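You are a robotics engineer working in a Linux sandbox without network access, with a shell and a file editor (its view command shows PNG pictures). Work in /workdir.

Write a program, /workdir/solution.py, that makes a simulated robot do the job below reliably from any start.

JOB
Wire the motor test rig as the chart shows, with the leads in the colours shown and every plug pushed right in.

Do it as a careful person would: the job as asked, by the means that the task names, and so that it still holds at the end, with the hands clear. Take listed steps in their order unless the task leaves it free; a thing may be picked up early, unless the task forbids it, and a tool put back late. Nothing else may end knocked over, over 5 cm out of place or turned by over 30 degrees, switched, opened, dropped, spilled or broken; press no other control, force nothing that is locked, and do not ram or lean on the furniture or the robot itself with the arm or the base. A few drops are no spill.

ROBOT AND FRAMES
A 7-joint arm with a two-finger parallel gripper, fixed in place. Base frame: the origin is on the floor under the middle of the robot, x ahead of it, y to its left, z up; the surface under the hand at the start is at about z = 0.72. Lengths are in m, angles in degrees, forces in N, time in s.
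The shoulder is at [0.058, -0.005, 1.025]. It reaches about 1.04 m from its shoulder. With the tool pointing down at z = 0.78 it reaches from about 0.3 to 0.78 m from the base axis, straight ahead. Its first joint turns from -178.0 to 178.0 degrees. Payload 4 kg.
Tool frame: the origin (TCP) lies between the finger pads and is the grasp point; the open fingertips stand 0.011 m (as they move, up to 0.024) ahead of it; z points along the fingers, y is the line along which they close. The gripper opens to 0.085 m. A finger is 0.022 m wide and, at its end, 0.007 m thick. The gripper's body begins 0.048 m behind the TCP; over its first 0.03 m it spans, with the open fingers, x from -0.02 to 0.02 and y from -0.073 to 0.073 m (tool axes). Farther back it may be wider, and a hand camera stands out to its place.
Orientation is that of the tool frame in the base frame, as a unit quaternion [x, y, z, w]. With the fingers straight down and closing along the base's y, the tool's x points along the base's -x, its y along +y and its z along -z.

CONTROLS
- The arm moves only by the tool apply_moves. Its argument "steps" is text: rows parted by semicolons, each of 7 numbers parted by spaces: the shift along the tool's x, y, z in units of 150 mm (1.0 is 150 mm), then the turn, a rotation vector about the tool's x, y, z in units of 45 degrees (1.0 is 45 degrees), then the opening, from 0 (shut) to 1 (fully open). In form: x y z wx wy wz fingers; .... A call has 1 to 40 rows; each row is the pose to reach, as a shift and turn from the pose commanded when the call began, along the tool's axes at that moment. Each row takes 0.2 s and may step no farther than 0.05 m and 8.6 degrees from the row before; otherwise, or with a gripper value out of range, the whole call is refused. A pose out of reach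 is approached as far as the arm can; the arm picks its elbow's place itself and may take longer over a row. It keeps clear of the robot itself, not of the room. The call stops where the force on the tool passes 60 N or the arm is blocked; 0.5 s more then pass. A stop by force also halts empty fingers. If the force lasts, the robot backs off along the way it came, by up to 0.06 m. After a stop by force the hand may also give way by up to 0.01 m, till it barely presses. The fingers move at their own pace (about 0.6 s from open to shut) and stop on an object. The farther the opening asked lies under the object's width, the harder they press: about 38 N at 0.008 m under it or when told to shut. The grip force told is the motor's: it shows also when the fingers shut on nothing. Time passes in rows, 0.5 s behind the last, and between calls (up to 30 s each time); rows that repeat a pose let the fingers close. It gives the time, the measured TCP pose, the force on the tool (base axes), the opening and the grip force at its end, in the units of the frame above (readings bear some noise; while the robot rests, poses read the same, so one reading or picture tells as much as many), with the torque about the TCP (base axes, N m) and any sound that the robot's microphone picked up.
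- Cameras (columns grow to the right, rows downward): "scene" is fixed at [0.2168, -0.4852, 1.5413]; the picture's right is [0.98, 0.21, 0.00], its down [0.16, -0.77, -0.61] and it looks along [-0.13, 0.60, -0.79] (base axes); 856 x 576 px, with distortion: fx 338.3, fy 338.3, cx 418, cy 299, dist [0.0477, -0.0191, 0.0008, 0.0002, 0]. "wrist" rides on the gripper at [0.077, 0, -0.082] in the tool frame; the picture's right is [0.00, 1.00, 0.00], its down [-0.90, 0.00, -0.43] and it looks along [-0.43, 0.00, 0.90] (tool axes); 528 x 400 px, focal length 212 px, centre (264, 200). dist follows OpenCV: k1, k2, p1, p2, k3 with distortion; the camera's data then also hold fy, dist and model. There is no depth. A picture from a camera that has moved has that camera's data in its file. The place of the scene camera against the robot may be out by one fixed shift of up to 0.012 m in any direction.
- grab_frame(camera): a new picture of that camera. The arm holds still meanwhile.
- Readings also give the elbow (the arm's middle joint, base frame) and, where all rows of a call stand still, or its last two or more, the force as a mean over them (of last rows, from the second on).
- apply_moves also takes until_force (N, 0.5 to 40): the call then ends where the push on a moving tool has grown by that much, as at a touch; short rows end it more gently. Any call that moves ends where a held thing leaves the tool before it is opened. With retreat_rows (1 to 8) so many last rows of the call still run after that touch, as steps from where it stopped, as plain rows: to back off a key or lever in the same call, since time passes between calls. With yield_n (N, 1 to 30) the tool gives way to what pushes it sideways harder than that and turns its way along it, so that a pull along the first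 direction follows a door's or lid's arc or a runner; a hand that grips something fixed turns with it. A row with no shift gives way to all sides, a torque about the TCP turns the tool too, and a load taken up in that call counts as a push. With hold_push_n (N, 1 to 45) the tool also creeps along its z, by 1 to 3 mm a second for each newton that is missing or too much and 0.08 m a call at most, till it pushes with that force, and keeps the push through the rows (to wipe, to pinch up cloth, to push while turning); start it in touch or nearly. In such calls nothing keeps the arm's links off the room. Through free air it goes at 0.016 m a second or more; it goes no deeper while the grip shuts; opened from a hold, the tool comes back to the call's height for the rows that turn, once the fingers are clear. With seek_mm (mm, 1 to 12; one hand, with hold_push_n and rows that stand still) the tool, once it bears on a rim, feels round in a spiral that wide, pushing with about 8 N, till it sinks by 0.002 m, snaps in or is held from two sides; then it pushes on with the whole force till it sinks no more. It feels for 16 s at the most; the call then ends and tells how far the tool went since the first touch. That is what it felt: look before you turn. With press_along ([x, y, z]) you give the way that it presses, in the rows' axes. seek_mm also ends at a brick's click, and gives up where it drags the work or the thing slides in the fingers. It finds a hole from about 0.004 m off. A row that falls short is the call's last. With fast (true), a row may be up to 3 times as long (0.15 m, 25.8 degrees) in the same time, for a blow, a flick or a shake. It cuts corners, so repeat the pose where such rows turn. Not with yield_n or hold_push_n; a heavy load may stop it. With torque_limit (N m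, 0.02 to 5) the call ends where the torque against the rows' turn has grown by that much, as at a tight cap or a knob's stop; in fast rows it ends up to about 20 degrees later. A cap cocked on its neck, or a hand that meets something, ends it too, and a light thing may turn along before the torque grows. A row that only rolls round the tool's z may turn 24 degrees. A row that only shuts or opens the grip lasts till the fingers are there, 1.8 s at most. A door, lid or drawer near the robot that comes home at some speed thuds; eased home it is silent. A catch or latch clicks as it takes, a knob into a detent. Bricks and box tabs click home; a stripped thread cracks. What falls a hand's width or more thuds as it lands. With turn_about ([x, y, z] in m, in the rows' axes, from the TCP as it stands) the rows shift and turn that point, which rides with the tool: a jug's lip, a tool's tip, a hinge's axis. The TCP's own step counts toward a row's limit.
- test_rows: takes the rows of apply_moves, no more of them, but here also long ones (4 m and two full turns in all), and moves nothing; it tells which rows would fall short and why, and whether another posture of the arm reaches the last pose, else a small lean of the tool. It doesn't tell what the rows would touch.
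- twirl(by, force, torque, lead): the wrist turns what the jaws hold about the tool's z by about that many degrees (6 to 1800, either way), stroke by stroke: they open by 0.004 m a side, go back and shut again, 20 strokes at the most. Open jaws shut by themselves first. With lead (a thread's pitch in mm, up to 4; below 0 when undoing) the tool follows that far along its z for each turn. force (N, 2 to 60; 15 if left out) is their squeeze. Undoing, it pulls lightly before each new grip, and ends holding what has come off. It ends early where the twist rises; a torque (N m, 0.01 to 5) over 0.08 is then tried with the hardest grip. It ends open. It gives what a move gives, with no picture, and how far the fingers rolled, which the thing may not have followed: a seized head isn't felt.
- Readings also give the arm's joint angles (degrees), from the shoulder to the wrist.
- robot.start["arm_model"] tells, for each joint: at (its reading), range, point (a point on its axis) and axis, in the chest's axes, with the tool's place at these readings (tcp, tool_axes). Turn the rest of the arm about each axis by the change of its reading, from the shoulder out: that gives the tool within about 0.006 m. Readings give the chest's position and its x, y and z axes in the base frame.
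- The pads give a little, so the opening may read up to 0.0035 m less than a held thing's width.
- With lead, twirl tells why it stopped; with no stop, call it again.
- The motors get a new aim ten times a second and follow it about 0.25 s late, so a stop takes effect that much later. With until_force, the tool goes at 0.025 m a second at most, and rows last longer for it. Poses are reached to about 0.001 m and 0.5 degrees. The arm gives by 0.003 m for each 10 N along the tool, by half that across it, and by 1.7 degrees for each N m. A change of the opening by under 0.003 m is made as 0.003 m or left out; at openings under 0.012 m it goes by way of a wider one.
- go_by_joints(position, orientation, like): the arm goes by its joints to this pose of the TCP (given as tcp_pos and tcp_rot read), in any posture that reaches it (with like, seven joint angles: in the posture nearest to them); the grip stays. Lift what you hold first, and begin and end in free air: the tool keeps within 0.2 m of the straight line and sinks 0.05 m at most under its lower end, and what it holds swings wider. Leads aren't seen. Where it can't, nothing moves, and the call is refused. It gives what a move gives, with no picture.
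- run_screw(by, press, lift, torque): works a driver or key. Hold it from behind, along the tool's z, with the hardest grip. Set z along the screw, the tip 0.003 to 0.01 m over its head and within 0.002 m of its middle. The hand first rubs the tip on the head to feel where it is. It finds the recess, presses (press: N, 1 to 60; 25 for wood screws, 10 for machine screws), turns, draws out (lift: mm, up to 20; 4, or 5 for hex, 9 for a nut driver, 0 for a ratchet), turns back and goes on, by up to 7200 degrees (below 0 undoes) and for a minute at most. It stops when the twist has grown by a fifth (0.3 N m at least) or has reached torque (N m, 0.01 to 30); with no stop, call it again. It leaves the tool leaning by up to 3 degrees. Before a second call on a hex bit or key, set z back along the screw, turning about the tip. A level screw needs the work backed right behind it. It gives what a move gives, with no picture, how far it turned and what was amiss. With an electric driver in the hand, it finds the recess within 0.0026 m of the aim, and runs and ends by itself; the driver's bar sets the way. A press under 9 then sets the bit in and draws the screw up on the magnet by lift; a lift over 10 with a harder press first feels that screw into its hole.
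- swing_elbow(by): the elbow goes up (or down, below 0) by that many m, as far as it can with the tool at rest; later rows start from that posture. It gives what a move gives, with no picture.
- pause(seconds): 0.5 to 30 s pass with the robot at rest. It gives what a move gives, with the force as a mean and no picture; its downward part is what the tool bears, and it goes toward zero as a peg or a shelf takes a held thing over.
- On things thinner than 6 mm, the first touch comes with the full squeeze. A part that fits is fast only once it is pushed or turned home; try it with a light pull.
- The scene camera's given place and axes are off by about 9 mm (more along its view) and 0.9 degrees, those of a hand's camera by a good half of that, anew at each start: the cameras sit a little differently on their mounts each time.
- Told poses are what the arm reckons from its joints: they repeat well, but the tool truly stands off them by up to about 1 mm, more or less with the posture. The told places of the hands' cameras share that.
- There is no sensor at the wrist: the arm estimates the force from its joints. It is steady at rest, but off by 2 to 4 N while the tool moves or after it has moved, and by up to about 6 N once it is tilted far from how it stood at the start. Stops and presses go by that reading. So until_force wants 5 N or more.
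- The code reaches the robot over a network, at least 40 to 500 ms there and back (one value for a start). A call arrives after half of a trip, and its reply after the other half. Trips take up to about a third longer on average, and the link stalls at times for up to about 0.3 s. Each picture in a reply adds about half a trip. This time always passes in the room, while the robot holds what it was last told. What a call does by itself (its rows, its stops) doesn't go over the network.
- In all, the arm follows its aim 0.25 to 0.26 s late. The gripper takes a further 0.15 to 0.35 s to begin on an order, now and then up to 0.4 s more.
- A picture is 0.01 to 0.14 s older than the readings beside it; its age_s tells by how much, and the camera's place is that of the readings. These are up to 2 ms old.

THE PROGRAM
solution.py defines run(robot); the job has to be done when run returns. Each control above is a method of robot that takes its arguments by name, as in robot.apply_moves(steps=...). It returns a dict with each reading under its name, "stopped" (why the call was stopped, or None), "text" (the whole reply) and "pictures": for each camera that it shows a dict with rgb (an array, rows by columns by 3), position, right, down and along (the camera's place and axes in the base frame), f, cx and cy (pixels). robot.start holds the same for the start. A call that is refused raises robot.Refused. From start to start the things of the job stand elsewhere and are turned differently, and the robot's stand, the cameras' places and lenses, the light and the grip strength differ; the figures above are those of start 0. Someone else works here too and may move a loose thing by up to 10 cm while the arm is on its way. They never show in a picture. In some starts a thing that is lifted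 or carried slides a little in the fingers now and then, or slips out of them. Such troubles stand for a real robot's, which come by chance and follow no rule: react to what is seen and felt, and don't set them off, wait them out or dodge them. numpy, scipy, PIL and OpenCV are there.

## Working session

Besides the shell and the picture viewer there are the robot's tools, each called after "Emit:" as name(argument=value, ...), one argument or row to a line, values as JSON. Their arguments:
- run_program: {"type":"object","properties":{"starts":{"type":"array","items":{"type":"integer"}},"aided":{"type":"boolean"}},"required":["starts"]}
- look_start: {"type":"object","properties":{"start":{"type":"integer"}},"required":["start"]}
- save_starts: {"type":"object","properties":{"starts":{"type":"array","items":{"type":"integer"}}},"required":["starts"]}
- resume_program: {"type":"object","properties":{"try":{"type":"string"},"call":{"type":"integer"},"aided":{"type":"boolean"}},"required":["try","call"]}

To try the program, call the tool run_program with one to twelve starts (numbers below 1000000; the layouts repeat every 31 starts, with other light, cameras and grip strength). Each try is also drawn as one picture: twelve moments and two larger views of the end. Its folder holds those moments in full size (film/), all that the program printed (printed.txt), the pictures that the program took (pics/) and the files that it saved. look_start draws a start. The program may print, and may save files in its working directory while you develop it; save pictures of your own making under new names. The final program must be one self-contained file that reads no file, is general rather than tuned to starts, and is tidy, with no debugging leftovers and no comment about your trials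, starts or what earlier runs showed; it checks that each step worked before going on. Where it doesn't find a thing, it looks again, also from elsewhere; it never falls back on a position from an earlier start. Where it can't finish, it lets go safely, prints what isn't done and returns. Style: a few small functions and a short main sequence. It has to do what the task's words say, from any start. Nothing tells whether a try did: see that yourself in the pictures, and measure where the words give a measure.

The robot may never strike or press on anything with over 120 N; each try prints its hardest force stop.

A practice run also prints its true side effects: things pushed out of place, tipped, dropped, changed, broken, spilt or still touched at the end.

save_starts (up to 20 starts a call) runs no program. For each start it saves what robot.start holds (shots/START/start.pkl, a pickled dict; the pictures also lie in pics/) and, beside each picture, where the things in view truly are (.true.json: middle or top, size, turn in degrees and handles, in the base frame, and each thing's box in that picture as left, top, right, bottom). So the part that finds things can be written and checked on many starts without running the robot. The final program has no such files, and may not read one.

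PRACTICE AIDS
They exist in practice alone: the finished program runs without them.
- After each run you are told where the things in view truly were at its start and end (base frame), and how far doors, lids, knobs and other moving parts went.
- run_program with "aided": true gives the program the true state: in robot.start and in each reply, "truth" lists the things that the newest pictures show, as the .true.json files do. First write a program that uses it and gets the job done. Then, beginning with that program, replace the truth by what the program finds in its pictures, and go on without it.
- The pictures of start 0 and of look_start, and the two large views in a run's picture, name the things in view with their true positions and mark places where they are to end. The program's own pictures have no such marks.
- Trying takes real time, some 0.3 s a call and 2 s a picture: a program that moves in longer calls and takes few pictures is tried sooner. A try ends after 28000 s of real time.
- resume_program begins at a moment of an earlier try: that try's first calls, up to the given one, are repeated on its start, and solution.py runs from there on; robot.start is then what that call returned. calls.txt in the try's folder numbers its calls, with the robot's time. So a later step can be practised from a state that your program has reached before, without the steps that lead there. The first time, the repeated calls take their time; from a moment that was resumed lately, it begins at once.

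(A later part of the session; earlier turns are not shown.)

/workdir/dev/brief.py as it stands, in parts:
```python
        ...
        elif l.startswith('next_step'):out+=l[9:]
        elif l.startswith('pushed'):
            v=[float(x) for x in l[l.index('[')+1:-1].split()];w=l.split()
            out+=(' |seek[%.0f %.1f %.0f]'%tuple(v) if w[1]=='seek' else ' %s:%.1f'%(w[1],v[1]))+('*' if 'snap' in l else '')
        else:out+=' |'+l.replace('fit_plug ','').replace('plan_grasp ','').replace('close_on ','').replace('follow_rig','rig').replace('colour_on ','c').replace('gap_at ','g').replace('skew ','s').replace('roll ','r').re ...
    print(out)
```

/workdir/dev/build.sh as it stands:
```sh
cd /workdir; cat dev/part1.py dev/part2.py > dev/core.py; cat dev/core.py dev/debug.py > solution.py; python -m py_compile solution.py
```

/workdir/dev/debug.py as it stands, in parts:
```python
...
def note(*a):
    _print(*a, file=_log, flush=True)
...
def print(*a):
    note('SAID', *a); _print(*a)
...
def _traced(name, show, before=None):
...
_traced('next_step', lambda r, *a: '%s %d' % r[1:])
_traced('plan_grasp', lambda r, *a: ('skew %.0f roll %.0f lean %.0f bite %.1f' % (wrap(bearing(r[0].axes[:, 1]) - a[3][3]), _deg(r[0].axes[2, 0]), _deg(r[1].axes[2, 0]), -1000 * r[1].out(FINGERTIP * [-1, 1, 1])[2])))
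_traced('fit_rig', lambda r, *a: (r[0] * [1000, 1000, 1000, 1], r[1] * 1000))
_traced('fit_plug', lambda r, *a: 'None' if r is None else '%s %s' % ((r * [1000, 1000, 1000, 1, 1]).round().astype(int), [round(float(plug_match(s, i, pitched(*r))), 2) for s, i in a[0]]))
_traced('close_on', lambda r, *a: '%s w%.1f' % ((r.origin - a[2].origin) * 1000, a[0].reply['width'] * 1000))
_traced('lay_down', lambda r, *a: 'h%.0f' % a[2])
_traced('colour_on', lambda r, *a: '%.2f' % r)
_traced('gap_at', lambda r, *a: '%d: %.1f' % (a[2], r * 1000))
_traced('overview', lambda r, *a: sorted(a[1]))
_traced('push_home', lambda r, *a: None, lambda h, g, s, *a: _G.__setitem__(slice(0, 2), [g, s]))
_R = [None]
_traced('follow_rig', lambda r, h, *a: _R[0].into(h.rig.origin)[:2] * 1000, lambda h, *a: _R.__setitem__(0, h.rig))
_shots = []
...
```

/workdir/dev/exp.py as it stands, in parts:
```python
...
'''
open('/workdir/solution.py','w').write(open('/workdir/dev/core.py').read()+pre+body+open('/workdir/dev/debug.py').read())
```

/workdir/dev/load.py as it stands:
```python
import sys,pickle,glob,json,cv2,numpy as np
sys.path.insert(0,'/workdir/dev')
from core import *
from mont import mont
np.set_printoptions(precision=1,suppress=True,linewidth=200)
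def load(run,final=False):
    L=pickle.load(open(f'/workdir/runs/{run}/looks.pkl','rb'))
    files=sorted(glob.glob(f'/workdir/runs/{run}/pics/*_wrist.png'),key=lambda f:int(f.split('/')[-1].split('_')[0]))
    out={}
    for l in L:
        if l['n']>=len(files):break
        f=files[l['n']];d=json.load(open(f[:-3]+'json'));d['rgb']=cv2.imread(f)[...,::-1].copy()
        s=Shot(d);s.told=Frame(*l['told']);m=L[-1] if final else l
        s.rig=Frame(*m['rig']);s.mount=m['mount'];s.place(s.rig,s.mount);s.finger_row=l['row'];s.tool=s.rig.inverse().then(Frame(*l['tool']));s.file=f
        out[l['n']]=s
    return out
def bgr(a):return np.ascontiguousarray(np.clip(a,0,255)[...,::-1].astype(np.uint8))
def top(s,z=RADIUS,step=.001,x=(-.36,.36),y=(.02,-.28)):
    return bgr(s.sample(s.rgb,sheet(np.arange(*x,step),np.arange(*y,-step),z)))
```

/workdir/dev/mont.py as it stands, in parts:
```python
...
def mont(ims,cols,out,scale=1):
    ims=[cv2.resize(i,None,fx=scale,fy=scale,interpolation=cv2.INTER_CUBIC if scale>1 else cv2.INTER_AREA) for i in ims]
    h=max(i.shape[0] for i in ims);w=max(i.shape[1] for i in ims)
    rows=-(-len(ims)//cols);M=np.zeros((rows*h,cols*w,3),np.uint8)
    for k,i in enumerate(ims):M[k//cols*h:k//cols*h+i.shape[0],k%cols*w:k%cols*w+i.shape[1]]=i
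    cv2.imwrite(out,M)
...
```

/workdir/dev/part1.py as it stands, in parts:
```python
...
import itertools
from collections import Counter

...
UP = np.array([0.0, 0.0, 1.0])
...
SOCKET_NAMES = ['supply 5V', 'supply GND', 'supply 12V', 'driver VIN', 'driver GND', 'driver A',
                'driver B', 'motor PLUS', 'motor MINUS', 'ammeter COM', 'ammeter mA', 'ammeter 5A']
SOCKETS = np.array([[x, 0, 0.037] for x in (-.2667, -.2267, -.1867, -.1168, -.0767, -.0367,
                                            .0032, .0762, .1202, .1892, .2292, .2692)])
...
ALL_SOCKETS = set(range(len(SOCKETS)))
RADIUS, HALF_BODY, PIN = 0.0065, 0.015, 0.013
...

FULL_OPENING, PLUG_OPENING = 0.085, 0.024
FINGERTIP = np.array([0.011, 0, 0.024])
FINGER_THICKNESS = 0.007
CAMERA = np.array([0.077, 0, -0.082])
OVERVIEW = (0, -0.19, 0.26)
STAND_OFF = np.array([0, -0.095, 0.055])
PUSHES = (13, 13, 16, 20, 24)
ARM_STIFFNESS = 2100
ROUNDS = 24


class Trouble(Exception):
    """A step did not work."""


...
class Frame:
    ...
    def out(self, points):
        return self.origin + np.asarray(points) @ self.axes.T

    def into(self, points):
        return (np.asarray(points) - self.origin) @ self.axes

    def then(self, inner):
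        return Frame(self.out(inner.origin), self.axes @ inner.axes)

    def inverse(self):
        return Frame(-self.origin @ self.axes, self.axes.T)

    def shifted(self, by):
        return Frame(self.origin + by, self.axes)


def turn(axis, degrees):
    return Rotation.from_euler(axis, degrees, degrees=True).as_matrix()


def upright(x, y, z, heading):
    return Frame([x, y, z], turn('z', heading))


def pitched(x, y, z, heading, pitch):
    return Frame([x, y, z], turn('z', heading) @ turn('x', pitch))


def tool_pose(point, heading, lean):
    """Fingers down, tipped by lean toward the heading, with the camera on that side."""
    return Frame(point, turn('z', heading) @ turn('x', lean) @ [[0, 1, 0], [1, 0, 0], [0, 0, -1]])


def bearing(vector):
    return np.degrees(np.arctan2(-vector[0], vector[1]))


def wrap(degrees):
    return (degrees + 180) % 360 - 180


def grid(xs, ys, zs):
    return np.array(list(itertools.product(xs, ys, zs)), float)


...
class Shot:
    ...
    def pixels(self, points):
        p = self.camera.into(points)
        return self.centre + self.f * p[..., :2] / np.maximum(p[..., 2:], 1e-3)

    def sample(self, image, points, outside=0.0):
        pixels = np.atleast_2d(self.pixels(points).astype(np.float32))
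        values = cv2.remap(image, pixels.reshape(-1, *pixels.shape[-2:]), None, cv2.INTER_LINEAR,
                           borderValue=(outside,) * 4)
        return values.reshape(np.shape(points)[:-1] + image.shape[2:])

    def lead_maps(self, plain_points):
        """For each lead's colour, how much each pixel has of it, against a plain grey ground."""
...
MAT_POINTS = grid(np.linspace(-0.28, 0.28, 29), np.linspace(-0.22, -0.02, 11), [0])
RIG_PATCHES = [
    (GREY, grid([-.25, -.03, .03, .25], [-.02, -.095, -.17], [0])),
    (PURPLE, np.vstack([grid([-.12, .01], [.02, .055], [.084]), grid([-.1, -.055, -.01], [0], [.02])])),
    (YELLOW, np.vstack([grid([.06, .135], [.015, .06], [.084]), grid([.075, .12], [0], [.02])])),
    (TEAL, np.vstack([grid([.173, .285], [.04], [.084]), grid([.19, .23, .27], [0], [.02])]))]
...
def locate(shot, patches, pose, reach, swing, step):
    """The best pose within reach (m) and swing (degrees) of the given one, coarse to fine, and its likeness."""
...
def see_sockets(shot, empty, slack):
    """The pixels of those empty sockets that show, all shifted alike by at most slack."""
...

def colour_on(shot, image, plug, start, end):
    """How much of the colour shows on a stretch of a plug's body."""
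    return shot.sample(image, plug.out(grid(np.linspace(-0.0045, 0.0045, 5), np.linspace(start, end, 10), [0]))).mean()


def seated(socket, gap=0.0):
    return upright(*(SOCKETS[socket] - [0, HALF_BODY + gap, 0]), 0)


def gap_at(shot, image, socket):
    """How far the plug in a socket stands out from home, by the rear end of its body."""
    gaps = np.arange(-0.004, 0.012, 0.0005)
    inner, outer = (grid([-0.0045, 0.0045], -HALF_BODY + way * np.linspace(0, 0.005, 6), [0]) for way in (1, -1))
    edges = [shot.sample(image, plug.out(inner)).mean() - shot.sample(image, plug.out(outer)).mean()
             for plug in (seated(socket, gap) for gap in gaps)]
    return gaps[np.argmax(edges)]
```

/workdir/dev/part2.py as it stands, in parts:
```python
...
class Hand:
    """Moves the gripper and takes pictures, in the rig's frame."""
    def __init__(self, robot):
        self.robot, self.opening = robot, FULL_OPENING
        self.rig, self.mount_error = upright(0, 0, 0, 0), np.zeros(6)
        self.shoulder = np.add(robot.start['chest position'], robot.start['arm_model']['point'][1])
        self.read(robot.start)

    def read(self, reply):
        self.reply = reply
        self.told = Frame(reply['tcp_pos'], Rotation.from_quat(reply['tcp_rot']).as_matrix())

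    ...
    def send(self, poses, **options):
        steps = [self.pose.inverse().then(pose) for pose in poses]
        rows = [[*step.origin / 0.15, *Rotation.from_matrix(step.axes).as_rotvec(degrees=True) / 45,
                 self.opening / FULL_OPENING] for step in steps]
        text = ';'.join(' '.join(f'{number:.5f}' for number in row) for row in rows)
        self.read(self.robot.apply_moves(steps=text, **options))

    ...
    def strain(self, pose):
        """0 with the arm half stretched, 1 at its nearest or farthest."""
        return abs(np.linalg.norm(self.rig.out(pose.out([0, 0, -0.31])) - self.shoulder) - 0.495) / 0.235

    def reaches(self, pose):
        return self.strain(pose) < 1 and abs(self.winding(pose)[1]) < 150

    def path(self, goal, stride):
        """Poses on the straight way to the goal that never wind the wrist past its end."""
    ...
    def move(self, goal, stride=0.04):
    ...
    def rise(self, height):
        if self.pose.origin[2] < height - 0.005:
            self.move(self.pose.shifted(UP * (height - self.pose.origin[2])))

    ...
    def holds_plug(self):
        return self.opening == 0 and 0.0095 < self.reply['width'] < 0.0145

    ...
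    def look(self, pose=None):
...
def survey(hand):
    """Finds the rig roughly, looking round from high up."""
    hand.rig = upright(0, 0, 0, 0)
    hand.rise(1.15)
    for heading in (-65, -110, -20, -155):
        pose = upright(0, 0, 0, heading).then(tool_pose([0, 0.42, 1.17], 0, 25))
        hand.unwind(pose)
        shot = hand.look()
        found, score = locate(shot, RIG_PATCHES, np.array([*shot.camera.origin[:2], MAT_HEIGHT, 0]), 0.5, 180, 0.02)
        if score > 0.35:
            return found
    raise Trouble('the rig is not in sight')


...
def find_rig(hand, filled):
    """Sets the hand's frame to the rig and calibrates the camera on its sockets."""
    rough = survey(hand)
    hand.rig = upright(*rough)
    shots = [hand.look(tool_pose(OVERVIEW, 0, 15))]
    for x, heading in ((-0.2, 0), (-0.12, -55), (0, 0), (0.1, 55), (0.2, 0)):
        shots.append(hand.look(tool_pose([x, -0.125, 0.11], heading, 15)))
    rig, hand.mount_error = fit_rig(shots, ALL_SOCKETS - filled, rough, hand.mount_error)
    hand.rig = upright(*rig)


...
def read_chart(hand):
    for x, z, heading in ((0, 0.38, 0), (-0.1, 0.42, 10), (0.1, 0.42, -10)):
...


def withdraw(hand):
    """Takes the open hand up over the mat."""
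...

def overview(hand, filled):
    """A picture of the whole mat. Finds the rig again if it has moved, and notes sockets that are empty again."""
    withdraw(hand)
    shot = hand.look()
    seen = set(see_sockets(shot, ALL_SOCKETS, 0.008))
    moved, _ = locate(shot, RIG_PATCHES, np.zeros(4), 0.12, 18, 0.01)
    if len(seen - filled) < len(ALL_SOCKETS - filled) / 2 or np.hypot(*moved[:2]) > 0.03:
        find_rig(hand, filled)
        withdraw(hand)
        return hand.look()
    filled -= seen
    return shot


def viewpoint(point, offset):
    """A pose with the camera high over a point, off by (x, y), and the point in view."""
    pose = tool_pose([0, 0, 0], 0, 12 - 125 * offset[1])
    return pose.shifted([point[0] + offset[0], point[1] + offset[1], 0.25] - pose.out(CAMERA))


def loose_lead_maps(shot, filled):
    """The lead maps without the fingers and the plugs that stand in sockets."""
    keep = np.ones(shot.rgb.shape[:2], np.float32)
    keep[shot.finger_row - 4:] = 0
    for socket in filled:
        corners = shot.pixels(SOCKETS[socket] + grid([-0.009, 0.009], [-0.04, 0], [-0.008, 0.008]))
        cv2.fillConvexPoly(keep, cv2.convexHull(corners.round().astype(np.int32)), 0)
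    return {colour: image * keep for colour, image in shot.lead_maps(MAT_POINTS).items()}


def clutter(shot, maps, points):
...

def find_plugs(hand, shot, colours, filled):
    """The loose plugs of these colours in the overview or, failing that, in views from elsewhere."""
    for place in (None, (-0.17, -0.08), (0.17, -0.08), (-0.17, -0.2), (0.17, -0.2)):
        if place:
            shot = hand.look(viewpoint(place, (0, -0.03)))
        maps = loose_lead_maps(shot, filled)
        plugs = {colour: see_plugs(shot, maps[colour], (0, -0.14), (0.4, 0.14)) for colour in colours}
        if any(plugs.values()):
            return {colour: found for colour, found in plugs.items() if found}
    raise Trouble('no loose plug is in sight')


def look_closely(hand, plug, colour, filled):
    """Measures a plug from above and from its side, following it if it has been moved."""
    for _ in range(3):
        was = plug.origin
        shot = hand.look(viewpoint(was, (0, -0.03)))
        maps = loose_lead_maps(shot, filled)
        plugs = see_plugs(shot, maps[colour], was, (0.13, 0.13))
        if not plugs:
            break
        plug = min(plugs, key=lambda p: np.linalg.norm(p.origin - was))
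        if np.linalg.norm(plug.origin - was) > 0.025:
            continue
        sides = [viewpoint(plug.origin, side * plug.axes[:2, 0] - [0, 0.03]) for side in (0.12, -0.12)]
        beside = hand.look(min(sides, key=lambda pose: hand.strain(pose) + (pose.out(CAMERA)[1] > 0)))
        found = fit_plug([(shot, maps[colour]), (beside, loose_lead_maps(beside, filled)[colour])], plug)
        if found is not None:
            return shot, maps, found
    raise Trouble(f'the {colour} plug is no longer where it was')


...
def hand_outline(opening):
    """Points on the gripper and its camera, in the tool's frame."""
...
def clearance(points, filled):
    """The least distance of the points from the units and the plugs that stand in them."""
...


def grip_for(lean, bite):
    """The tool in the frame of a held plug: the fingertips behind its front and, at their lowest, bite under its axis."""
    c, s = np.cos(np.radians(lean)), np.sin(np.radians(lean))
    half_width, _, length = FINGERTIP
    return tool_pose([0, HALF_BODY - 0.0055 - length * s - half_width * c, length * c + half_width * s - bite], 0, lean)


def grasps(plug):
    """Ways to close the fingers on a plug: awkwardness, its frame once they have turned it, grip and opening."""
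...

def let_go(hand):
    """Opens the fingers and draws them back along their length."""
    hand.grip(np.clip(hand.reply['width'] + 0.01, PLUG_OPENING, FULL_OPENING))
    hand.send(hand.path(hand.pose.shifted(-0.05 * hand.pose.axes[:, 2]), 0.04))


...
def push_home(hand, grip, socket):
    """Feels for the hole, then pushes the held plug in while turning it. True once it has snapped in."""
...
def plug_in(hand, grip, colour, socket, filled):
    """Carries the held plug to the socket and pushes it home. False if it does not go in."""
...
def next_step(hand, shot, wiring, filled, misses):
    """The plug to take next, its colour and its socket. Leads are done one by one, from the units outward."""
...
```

```bash
cd /workdir; python - <<'EOF'
p=open('/workdir/dev/part1.py').read()
p=p.replace("ROUNDS = 24","ROUNDS = 26")
p=p.replace("FULL_OPENING, PLUG_OPENING = 0.085, 0.024","FULL_OPENING, PLUG_OPENING, NARROW_OPENING = 0.085, 0.024, 0.019")
p=p.replace('''def colour_on(''','''def trace_cable(shot, image, plug):
    """Places (x, y, z, heading, pitch) along the cable behind a plug, nearest first."""
    stretch = grid([0], np.linspace(-0.015, -0.003, 7), [0])
    spot, places = plug.then(upright(0, -0.02, 0, 0)), []
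    while len(places) < 24:
        ways = [spot.then(upright(0, 0, 0, bend)) for bend in sorted(range(-40, 41, 5), key=abs)]
        shown = [shot.sample(image, way.out(stretch)).mean() for way in ways]
        if max(shown) < 0.2:
            break
        spot = ways[np.argmax(shown)].then(upright(0, -0.008, 0, 0))
        places.append((*spot.origin[:2], spot.origin[2] - 0.0025, bearing(spot.axes[:, 1]), 0))
    return places


def colour_on(''')
open('/workdir/dev/part1.py','w').write(p)

p=open('/workdir/dev/part2.py').read()
def swap(name,nxt,new):
    global p
    i=p.index('def '+name+'(');j=p.index(nxt,i+5) if nxt else len(p)
    p=p[:i]+new+p[j:]
p=p.replace("self.rig, self.mount_error = upright(0, 0, 0, 0), np.zeros(6)","self.rig, self.knows_rig, self.mount_error = upright(0, 0, 0, 0), False, np.zeros(6)")
p=p.replace("""    hand.rig = upright(0, 0, 0, 0)
    hand.rise(1.15)""","""    hand.rig, hand.knows_rig = upright(0, 0, 0, 0), False
    hand.rise(1.15)""")
p=p.replace("    hand.rig = upright(*rig)\n","    hand.rig, hand.knows_rig = upright(*rig), True\n")
swap('overview','def loose_lead_maps','''def overview(hand, filled):
    """A picture of the whole mat. Finds the rig again if it has moved."""
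    withdraw(hand)
    shot, empty = hand.look(), ALL_SOCKETS - filled
    moved, _ = locate(shot, RIG_PATCHES, np.zeros(4), 0.12, 18, 0.01)
    if len(see_sockets(shot, empty, 0.008)) < len(empty) / 2 or np.hypot(*moved[:2]) > 0.03:
        find_rig(hand, filled)
        withdraw(hand)
        shot = hand.look()
    return shot


def filled_sockets(shot, wiring, filled):
    """The sockets that have their plug; where the picture leaves doubt, those that had it before."""
    maps = shot.lead_maps(MAT_POINTS)
    return {socket for socket, colour in wiring.items()
            if colour_on(shot, maps[colour], seated(socket), -0.013, 0) > (0.15 if socket in filled else 0.5)}


def view_over(hand, point, offsets):
    """A picture of a point from high over it, off by the first (x, y) that is in easy reach and not behind the units."""
    poses = []
    for (x, y), tilt, height in itertools.product(offsets, (12, 4), (0.25, 0.3)):
        pose = tool_pose([0, 0, 0], 0, tilt - 125 * y)
        if y <= 0 or point[1] + 0.45 * y < -0.008:
            poses.append(pose.shifted([point[0] + x, point[1] + y, height] - pose.out(CAMERA)))
    return hand.look(min(poses, key=lambda pose: max(hand.strain(pose), 0.9)))


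''')
p=p.replace("shot = hand.look(viewpoint(place, (0, -0.03)))","shot = view_over(hand, place, FROM_ABOVE)")
p=p.replace("shot = hand.look(viewpoint(was, (0, -0.03)))","shot = view_over(hand, was, FROM_ABOVE)")
p=p.replace("""        sides = [viewpoint(plug.origin, side * plug.axes[:2, 0] - [0, 0.03]) for side in (0.12, -0.12)]
        beside = hand.look(min(sides, key=lambda pose: hand.strain(pose) + (pose.out(CAMERA)[1] > 0)))
""","""        across = np.copysign(1, plug.into([0, -0.3, 0])[0]) * plug.axes[:2, 0]
        offset = (shot.camera.origin - plug.origin)[:2]
        beside = view_over(hand, plug.origin, [offset + way * across for way in (0.12, -0.12, 0.08, -0.08)])
""")
p=p.replace("HALF_BODY - 0.0055 - length","HALF_BODY - 0.007 - length")
swap('grasps','def let_go','''def grasps(place, rolls):
    """Ways to close the fingers on a plug or cable: awkwardness, its frame once they have turned it, and the grip."""
    x, y, z, heading, pitch = place
    floor = z - RADIUS if z < 0 else 0
    corners = FINGERTIP * [1, 0, 1] + grid([0, -2 * FINGERTIP[0]], np.array([-1, 1]) * (RADIUS + FINGER_THICKNESS), [0])
    for back, skew, roll, lean in itertools.product((0, 180), range(-60, 61, 10), rolls, range(5, 36, 5)):
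        spot = pitched(x, y, z, heading + back + skew, pitch * np.cos(np.radians(back + skew)))
        spot = spot.then(Frame([0, 0, 0], turn('y', roll)))
        bite = min(spot.then(grip_for(lean, 0)).out(corners)[:, 2].min() - floor - 0.0005, 0.009)
        if bite > max(0.0014, 0.008 * np.sin(np.radians(lean))) and (abs(skew) <= 20 or (not roll and lean <= 20)):
            c, s = np.cos(np.radians(skew)), abs(np.sin(np.radians(skew)))
            width = max(0.032 * s / c - 0.003, 2 * (HALF_BODY * s + RADIUS * c))
            awkwardness = abs(skew) * (10 + lean) / 300 + abs(roll) / 10 + abs(lean - 17) / 10
            for play in (0.011, 0.006):
                yield Grasp(awkwardness + 100 * (0.011 - play), spot, grip_for(lean, bite), width + play)


def free_grasps(hand, shot, maps, place, rolls, filled):
    """The grasps that have room and are in reach, costed also by what lies under the fingers."""
    leads = np.max(list(maps.values()), 0)
    for grasp in grasps(place, rolls):
        pose = grasp.spot.then(grasp.grip)
        room = clearance(pose.out(hand_outline(grasp.opening)), filled)
        if room > 0.003 and hand.reaches(pose) and hand.reaches(pose.shifted(0.11 * UP)):
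            sides = grasp.opening / 2 + np.linspace(-0.001, 0.008, 6)
            under_fingers = grasp.spot.out(grid([*sides, *-sides], np.linspace(-0.014, 0.008, 12), [-0.003]))
            yield grasp._replace(cost=grasp.cost + 8 * shot.sample(leads, under_fingers).mean()
                                 + 200 * max(0.01 - room, 0))


def serves(hand, grasp, plug, socket):
    """Whether a plug that is held so can be put into the socket."""
    home = seated(socket).then(grasp.grip)
    return (grasp.spot.axes[:, 1] @ plug.axes[:, 1] > 0
            and all(hand.reaches(home.shifted(by)) for by in ([0, 0.02, 0], STAND_OFF)))


def close_on(hand, grasp, filled):
    """Comes down, brushing aside what a finger lands on, and grips. Gives the tool in the gripped thing's frame."""
    pose, hand.opening = grasp.spot.then(grasp.grip), grasp.opening
    hand.move(pose.shifted(0.11 * UP))
    wider = [opening for opening in np.minimum(grasp.opening + np.array([0.03, 0.015]), FULL_OPENING)
             if clearance(pose.out(hand_outline(opening)), filled) > 0.001]
    for tries_left in (2, 1, 0):
        hand.move(pose.shifted(0.018 * UP))
        hand.send(hand.path(pose, 0.005), until_force=12)
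        if hand.pose.origin[2] - pose.origin[2] < 0.003 or not (wider and tries_left):
            break
        hand.opening = wider[0]
        hand.send([hand.pose.shifted(-0.003 * UP)] * 4)
        hand.move(pose.shifted(0.025 * UP))
        hand.grip(grasp.opening)
    hand.grip(0)
    if hand.reply['width'] < 0.001:
        raise Trouble('the fingers closed on nothing')
    return Frame([0, *grasp.spot.into(hand.pose.origin)[1:]], grasp.grip.axes)


def lay_down(hand, plug, heading, whole_mat, filled):
    """Carries a plug that the hand holds anyhow to a clear part of the mat nearby."""
    spots = grid(np.linspace(-0.24, 0.24, 25), np.linspace(-0.18, -0.08, 11), [RADIUS])
    around = grid(np.linspace(-0.025, 0.025, 17), np.linspace(-0.025, 0.025, 17), [0])
    leads = np.max(list(loose_lead_maps(whole_mat, filled).values()), 0)
    cost = 2 * whole_mat.sample(leads, spots[:, None] + around).mean(1) + np.linalg.norm(spots - plug.origin, axis=1)
    poses = [upright(*spot, heading).then(plug.inverse()).then(hand.pose) for spot in spots[cost.argsort()]]
    pose = next((pose for pose in poses if hand.reaches(pose) and hand.reaches(pose.shifted(0.06 * UP))
                 and clearance(pose.out(hand_outline(0.04)), filled) > 0.005), hand.pose)
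    hand.rise(0.08)
    hand.move(pose.shifted(0.06 * UP))
    hand.move(pose.shifted(0.015 * UP))
    hand.send(hand.path(pose, 0.005), until_force=8)
    let_go(hand)


''')
swap('clutter','def find_plugs','')
swap('connect',None,'''def pull_clear(hand, whole_mat, shot, maps, plug, colour, filled):
    """Draws a plug that the fingers cannot get at into the open, by its cable."""
    choices = [grasp._replace(cost=grasp.cost + 0.3 * k)
               for k, place in enumerate(trace_cable(shot, maps[colour], plug)[1::2])
               for grasp in free_grasps(hand, shot, maps, place, [0], filled)]
    if not choices:
        raise Trouble(f'the {colour} lead lies where the fingers cannot get at it')
    close_on(hand, min(choices, key=lambda grasp: grasp.cost), filled)
    lay_down(hand, plug, bearing(plug.axes[:, 1]), whole_mat, filled)


def connect(hand, whole_mat, plug, colour, socket, filled, by_cable):
    """Puts a loose plug into a socket (True), or else lays it down handier."""
    shot, maps, place = look_closely(hand, plug, colour, filled)
    plug = pitched(*place)
    choices = list(free_grasps(hand, shot, maps, place, range(-25, 26, 5), filled))
    if by_cable or not choices:
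        pull_clear(hand, whole_mat, shot, maps, upright(*place[:2], min(place[2], RADIUS), place[3]), colour, filled)
        return False
    grasp = min(choices, key=lambda grasp: grasp.cost + 10 * (not serves(hand, grasp, plug, socket)))
    grip = close_on(hand, grasp, filled)
    if hand.holds_plug() and serves(hand, grasp, plug, socket):
        if plug_in(hand, grip, colour, socket, filled):
            return True
        lay_down(hand, hand.pose.then(grip.inverse()), 0, whole_mat, filled)
    else:
        lay_down(hand, plug, np.clip(wrap(place[3]), -70, 70), whole_mat, filled)
    return False


def standing_out(hand, wiring):
    """Looks at every plug from close by. Gives how far those stand out that are not right in."""
    views = [hand.look(tool_pose([x, -0.1, 0.13], 0, 18)) for x in (-0.2, -0.08, 0.06, 0.22)]
    gaps = {}
    for socket, colour in wiring.items():
        shot = min(views, key=lambda view: abs(view.camera.origin[0] - SOCKETS[socket, 0]))
        gaps[socket] = gap_at(shot, shot.lead_maps(MAT_POINTS)[colour], socket)
    return {socket: gap for socket, gap in gaps.items() if gap > 0.002}


def press_again(hand, socket, gap, filled):
    grasp = Grasp(0, seated(socket, gap), grip_for(20, 0.006), PLUG_OPENING)
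    push_home(hand, close_on(hand, grasp, filled), socket)
    let_go(hand)


def recover(hand):
    """Lets go after a mishap, setting down first what the hand still carries."""
    if hand.opening == 0 and hand.reply['width'] > 0.001 and hand.pose.origin[1] < -0.04:
        hand.send(hand.path(hand.pose.shifted(UP * (0.025 - hand.pose.origin[2])), 0.01), until_force=8)
    if hand.opening < FULL_OPENING:
        let_go(hand)


def run(robot):
    hand, wiring, filled, misses = Hand(robot), None, set(), Counter()
    not_done = 'all leads'
    for _ in range(ROUNDS):
        try:
            if not hand.knows_rig:
                find_rig(hand, filled)
            wiring = wiring or read_chart(hand)
            whole_mat = overview(hand, filled)
            filled = filled_sockets(whole_mat, wiring, filled)
            not_done = ', '.join(SOCKET_NAMES[socket] for socket in wiring if socket not in filled)
            if not_done:
                plug, colour, socket = next_step(hand, whole_mat, wiring, filled, misses)
                misses[colour] += 1
                if connect(hand, whole_mat, plug, colour, socket, filled, by_cable=misses[colour] % 4 == 0):
                    filled.add(socket)
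                    misses[colour] = 0
                continue
            gaps = standing_out(hand, wiring)
            not_done = ', '.join(SOCKET_NAMES[socket] for socket in gaps)
            if all(misses[socket] >= 2 for socket in gaps):
                break
            for socket, gap in gaps.items():
                misses[socket] += 1
                press_again(hand, socket, gap, filled)
        except (Trouble, robot.Refused) as trouble:
            print(trouble)
            recover(hand)
    hand.send(hand.path(hand.pose.shifted(0.1 * UP), 0.04))
    if not_done:
        print('Not done:', not_done)
''')
open('/workdir/dev/part2.py','w').write(p)

p=open('/workdir/dev/part1.py').read()
p=p.replace("from collections import Counter","from collections import Counter, namedtuple")
p=p.replace("FULL_OPENING, PLUG_OPENING, NARROW_OPENING = 0.085, 0.024, 0.019","FULL_OPENING, PLUG_OPENING = 0.085, 0.024")
p=p.replace("STAND_OFF =","FROM_ABOVE = [(0, -0.03), (0, 0.03), (0, 0.09)]\nSTAND_OFF =")
p=p.replace('''class Trouble(''','''Grasp = namedtuple('Grasp', 'cost spot grip opening')


class Trouble(''').replace("ROUNDS = 26\n\n\nGrasp","ROUNDS = 26\n\nGrasp")
open('/workdir/dev/part1.py','w').write(p)

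p=open('/workdir/dev/debug.py').read()
i=p.index("_traced('plan_grasp'");j=p.index("_traced('fit_rig'")
p=p[:i]+p[j:]
p=p.replace("_traced('close_on', lambda r, *a: '%s w%.1f' % ((r.origin - a[2].origin) * 1000, a[0].reply['width'] * 1000))",
"""_traced('close_on', lambda r, h, g, f: 'dz%.1f w%.1f' % ((r.origin - g.grip.origin)[2] * 1000, h.reply['width'] * 1000),
        lambda h, g, f: note('plan_grasp', 'h%.0f r%.0f l%.0f o%.0f $%.1f' % (bearing(g.spot.axes[:, 1]), _deg(g.spot.axes[2, 0]), _deg(g.grip.axes[2, 0]), g.opening * 1000, g.cost)))
_traced('pull_clear', lambda *a: None, lambda *a: note('PULL'))
_traced('press_again', lambda *a: None, lambda *a: note('PRESS', a[1]))""")
p=p.replace("_traced('colour_on', lambda r, *a: '%.2f' % r)","_traced('colour_on', lambda r, *a: '%.2f' % r if a[3] > 0 and r < 0.7 else None)")
p=p.replace("_traced('overview', lambda r, *a: sorted(a[1]))","_traced('filled_sockets', lambda r, *a: note('overview', sorted(r)) or (None if r == a[2] else 'CHANGED %s' % (r ^ a[2])))")
p=p.replace("_R[0].into(h.rig.origin)[:2] * 1000,","_R[0].into(h.rig.origin)[:2] * 1000,")
open('/workdir/dev/debug.py','w').write(p)
p=open('/workdir/dev/brief.py').read()
p=p.replace("        elif l.startswith('pushed'):","        elif l.startswith('follow_rig') and max(abs(float(x)) for x in l[l.index('[')+1:-1].split())<1:pass\n        elif l.startswith('pushed'):")
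p=p.replace("        else:out+=","        elif re.match(r'fit_plug \\[',l):out+=' '+l[9:l.index(']')+1]+('' if min(eval(l[l.rindex('['):]))>.65 else l[l.rindex('['):])\n        elif l.startswith('fit_rig'):out+=' |'+l[8:l.index(']')+1]\n        elif l.startswith('gap_at'):out+=' '+l[7:].replace(' ','')\n        else:out+=")
open('/workdir/dev/brief.py','w').write(p)
EOF
sh dev/build.sh; cat > dev/t_plan.py <<'EOF'
import sys;sys.path.insert(0,'/workdir/dev')
from load import *
import time
S=load('020_start0')
class R: start={'chest position':[0,0,1.025],'arm_model':{'point':[0,[.058,-.005,0]]},'tcp_pos':[0,0,0],'tcp_rot':[0,1,0,0]}
_deg = lambda v: np.degrees(np.arcsin(v))
sh=lambda g:'h%.0f r%.0f l%.0f o%.0f $%.1f' % (bearing(g.spot.axes[:, 1]), _deg(g.spot.axes[2, 0]), _deg(g.grip.axes[2, 0]), g.opening * 1000, g.cost)
ims=[]
for n,c,place in ((10,'green',[-.088,-.037,.0065,-90,0]),(42,'yellow',[-.095,-.201,.0065,-76,0]),(38,'black',[.054,-.164,.0065,-89,0]),(14,'green',[-.104,-.072,.0065,-2,0])):
    s=S[n];h=Hand(R);h.rig=s.rig;maps=loose_lead_maps(s,set());t=time.time()
    ch=list(free_grasps(h,s,maps,place,range(-25,26,5),set()));plug=pitched(*place)
    print(sh(min(ch,key=lambda g:g.cost+10*(not serves(h,g,plug,8)))),'%.1fs'%(time.time()-t))
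    tr=trace_cable(s,maps[c],plug)
    ch=[g._replace(cost=g.cost+.3*k) for k,pl in enumerate(tr[1::2]) for g in free_grasps(h,s,maps,pl,[0],set())]
    g=min(ch,key=lambda g:g.cost);print('  cable',len(tr),sh(g),g.spot.origin*1000,'%.1fs'%(time.time()-t))
    im=bgr(s.rgb)
    for q in tr:cv2.circle(im,tuple(s.pixels(np.array(q[:3])).round().astype(int).tolist()),1,(255,0,255),-1)
    ims.append(im[40:280])
mont(ims,2,'/workdir/v/c.png')
EOF
python dev/t_plan.py
```

```text
h-80 r-15 l15 o29 $3.7 0.5s
  cable 24 h-45 r0 l15 o24 $2.9 [-264.8  -47.5    4. ] 1.8s
h-76 r0 l15 o19 $2.8 0.6s
  cable 24 h-76 r0 l15 o24 $0.2 [-129.7 -210.4    4. ] 2.1s
h-89 r0 l15 o24 $0.4 0.6s
  cable 24 h-89 r0 l15 o24 $0.2 [  18.  -164.6    4. ] 2.1s
h-2 r0 l15 o24 $0.2 0.5s
  cable 15 h78 r0 l15 o24 $1.4 [ -58.4 -145.5    4. ] 1.5s
```

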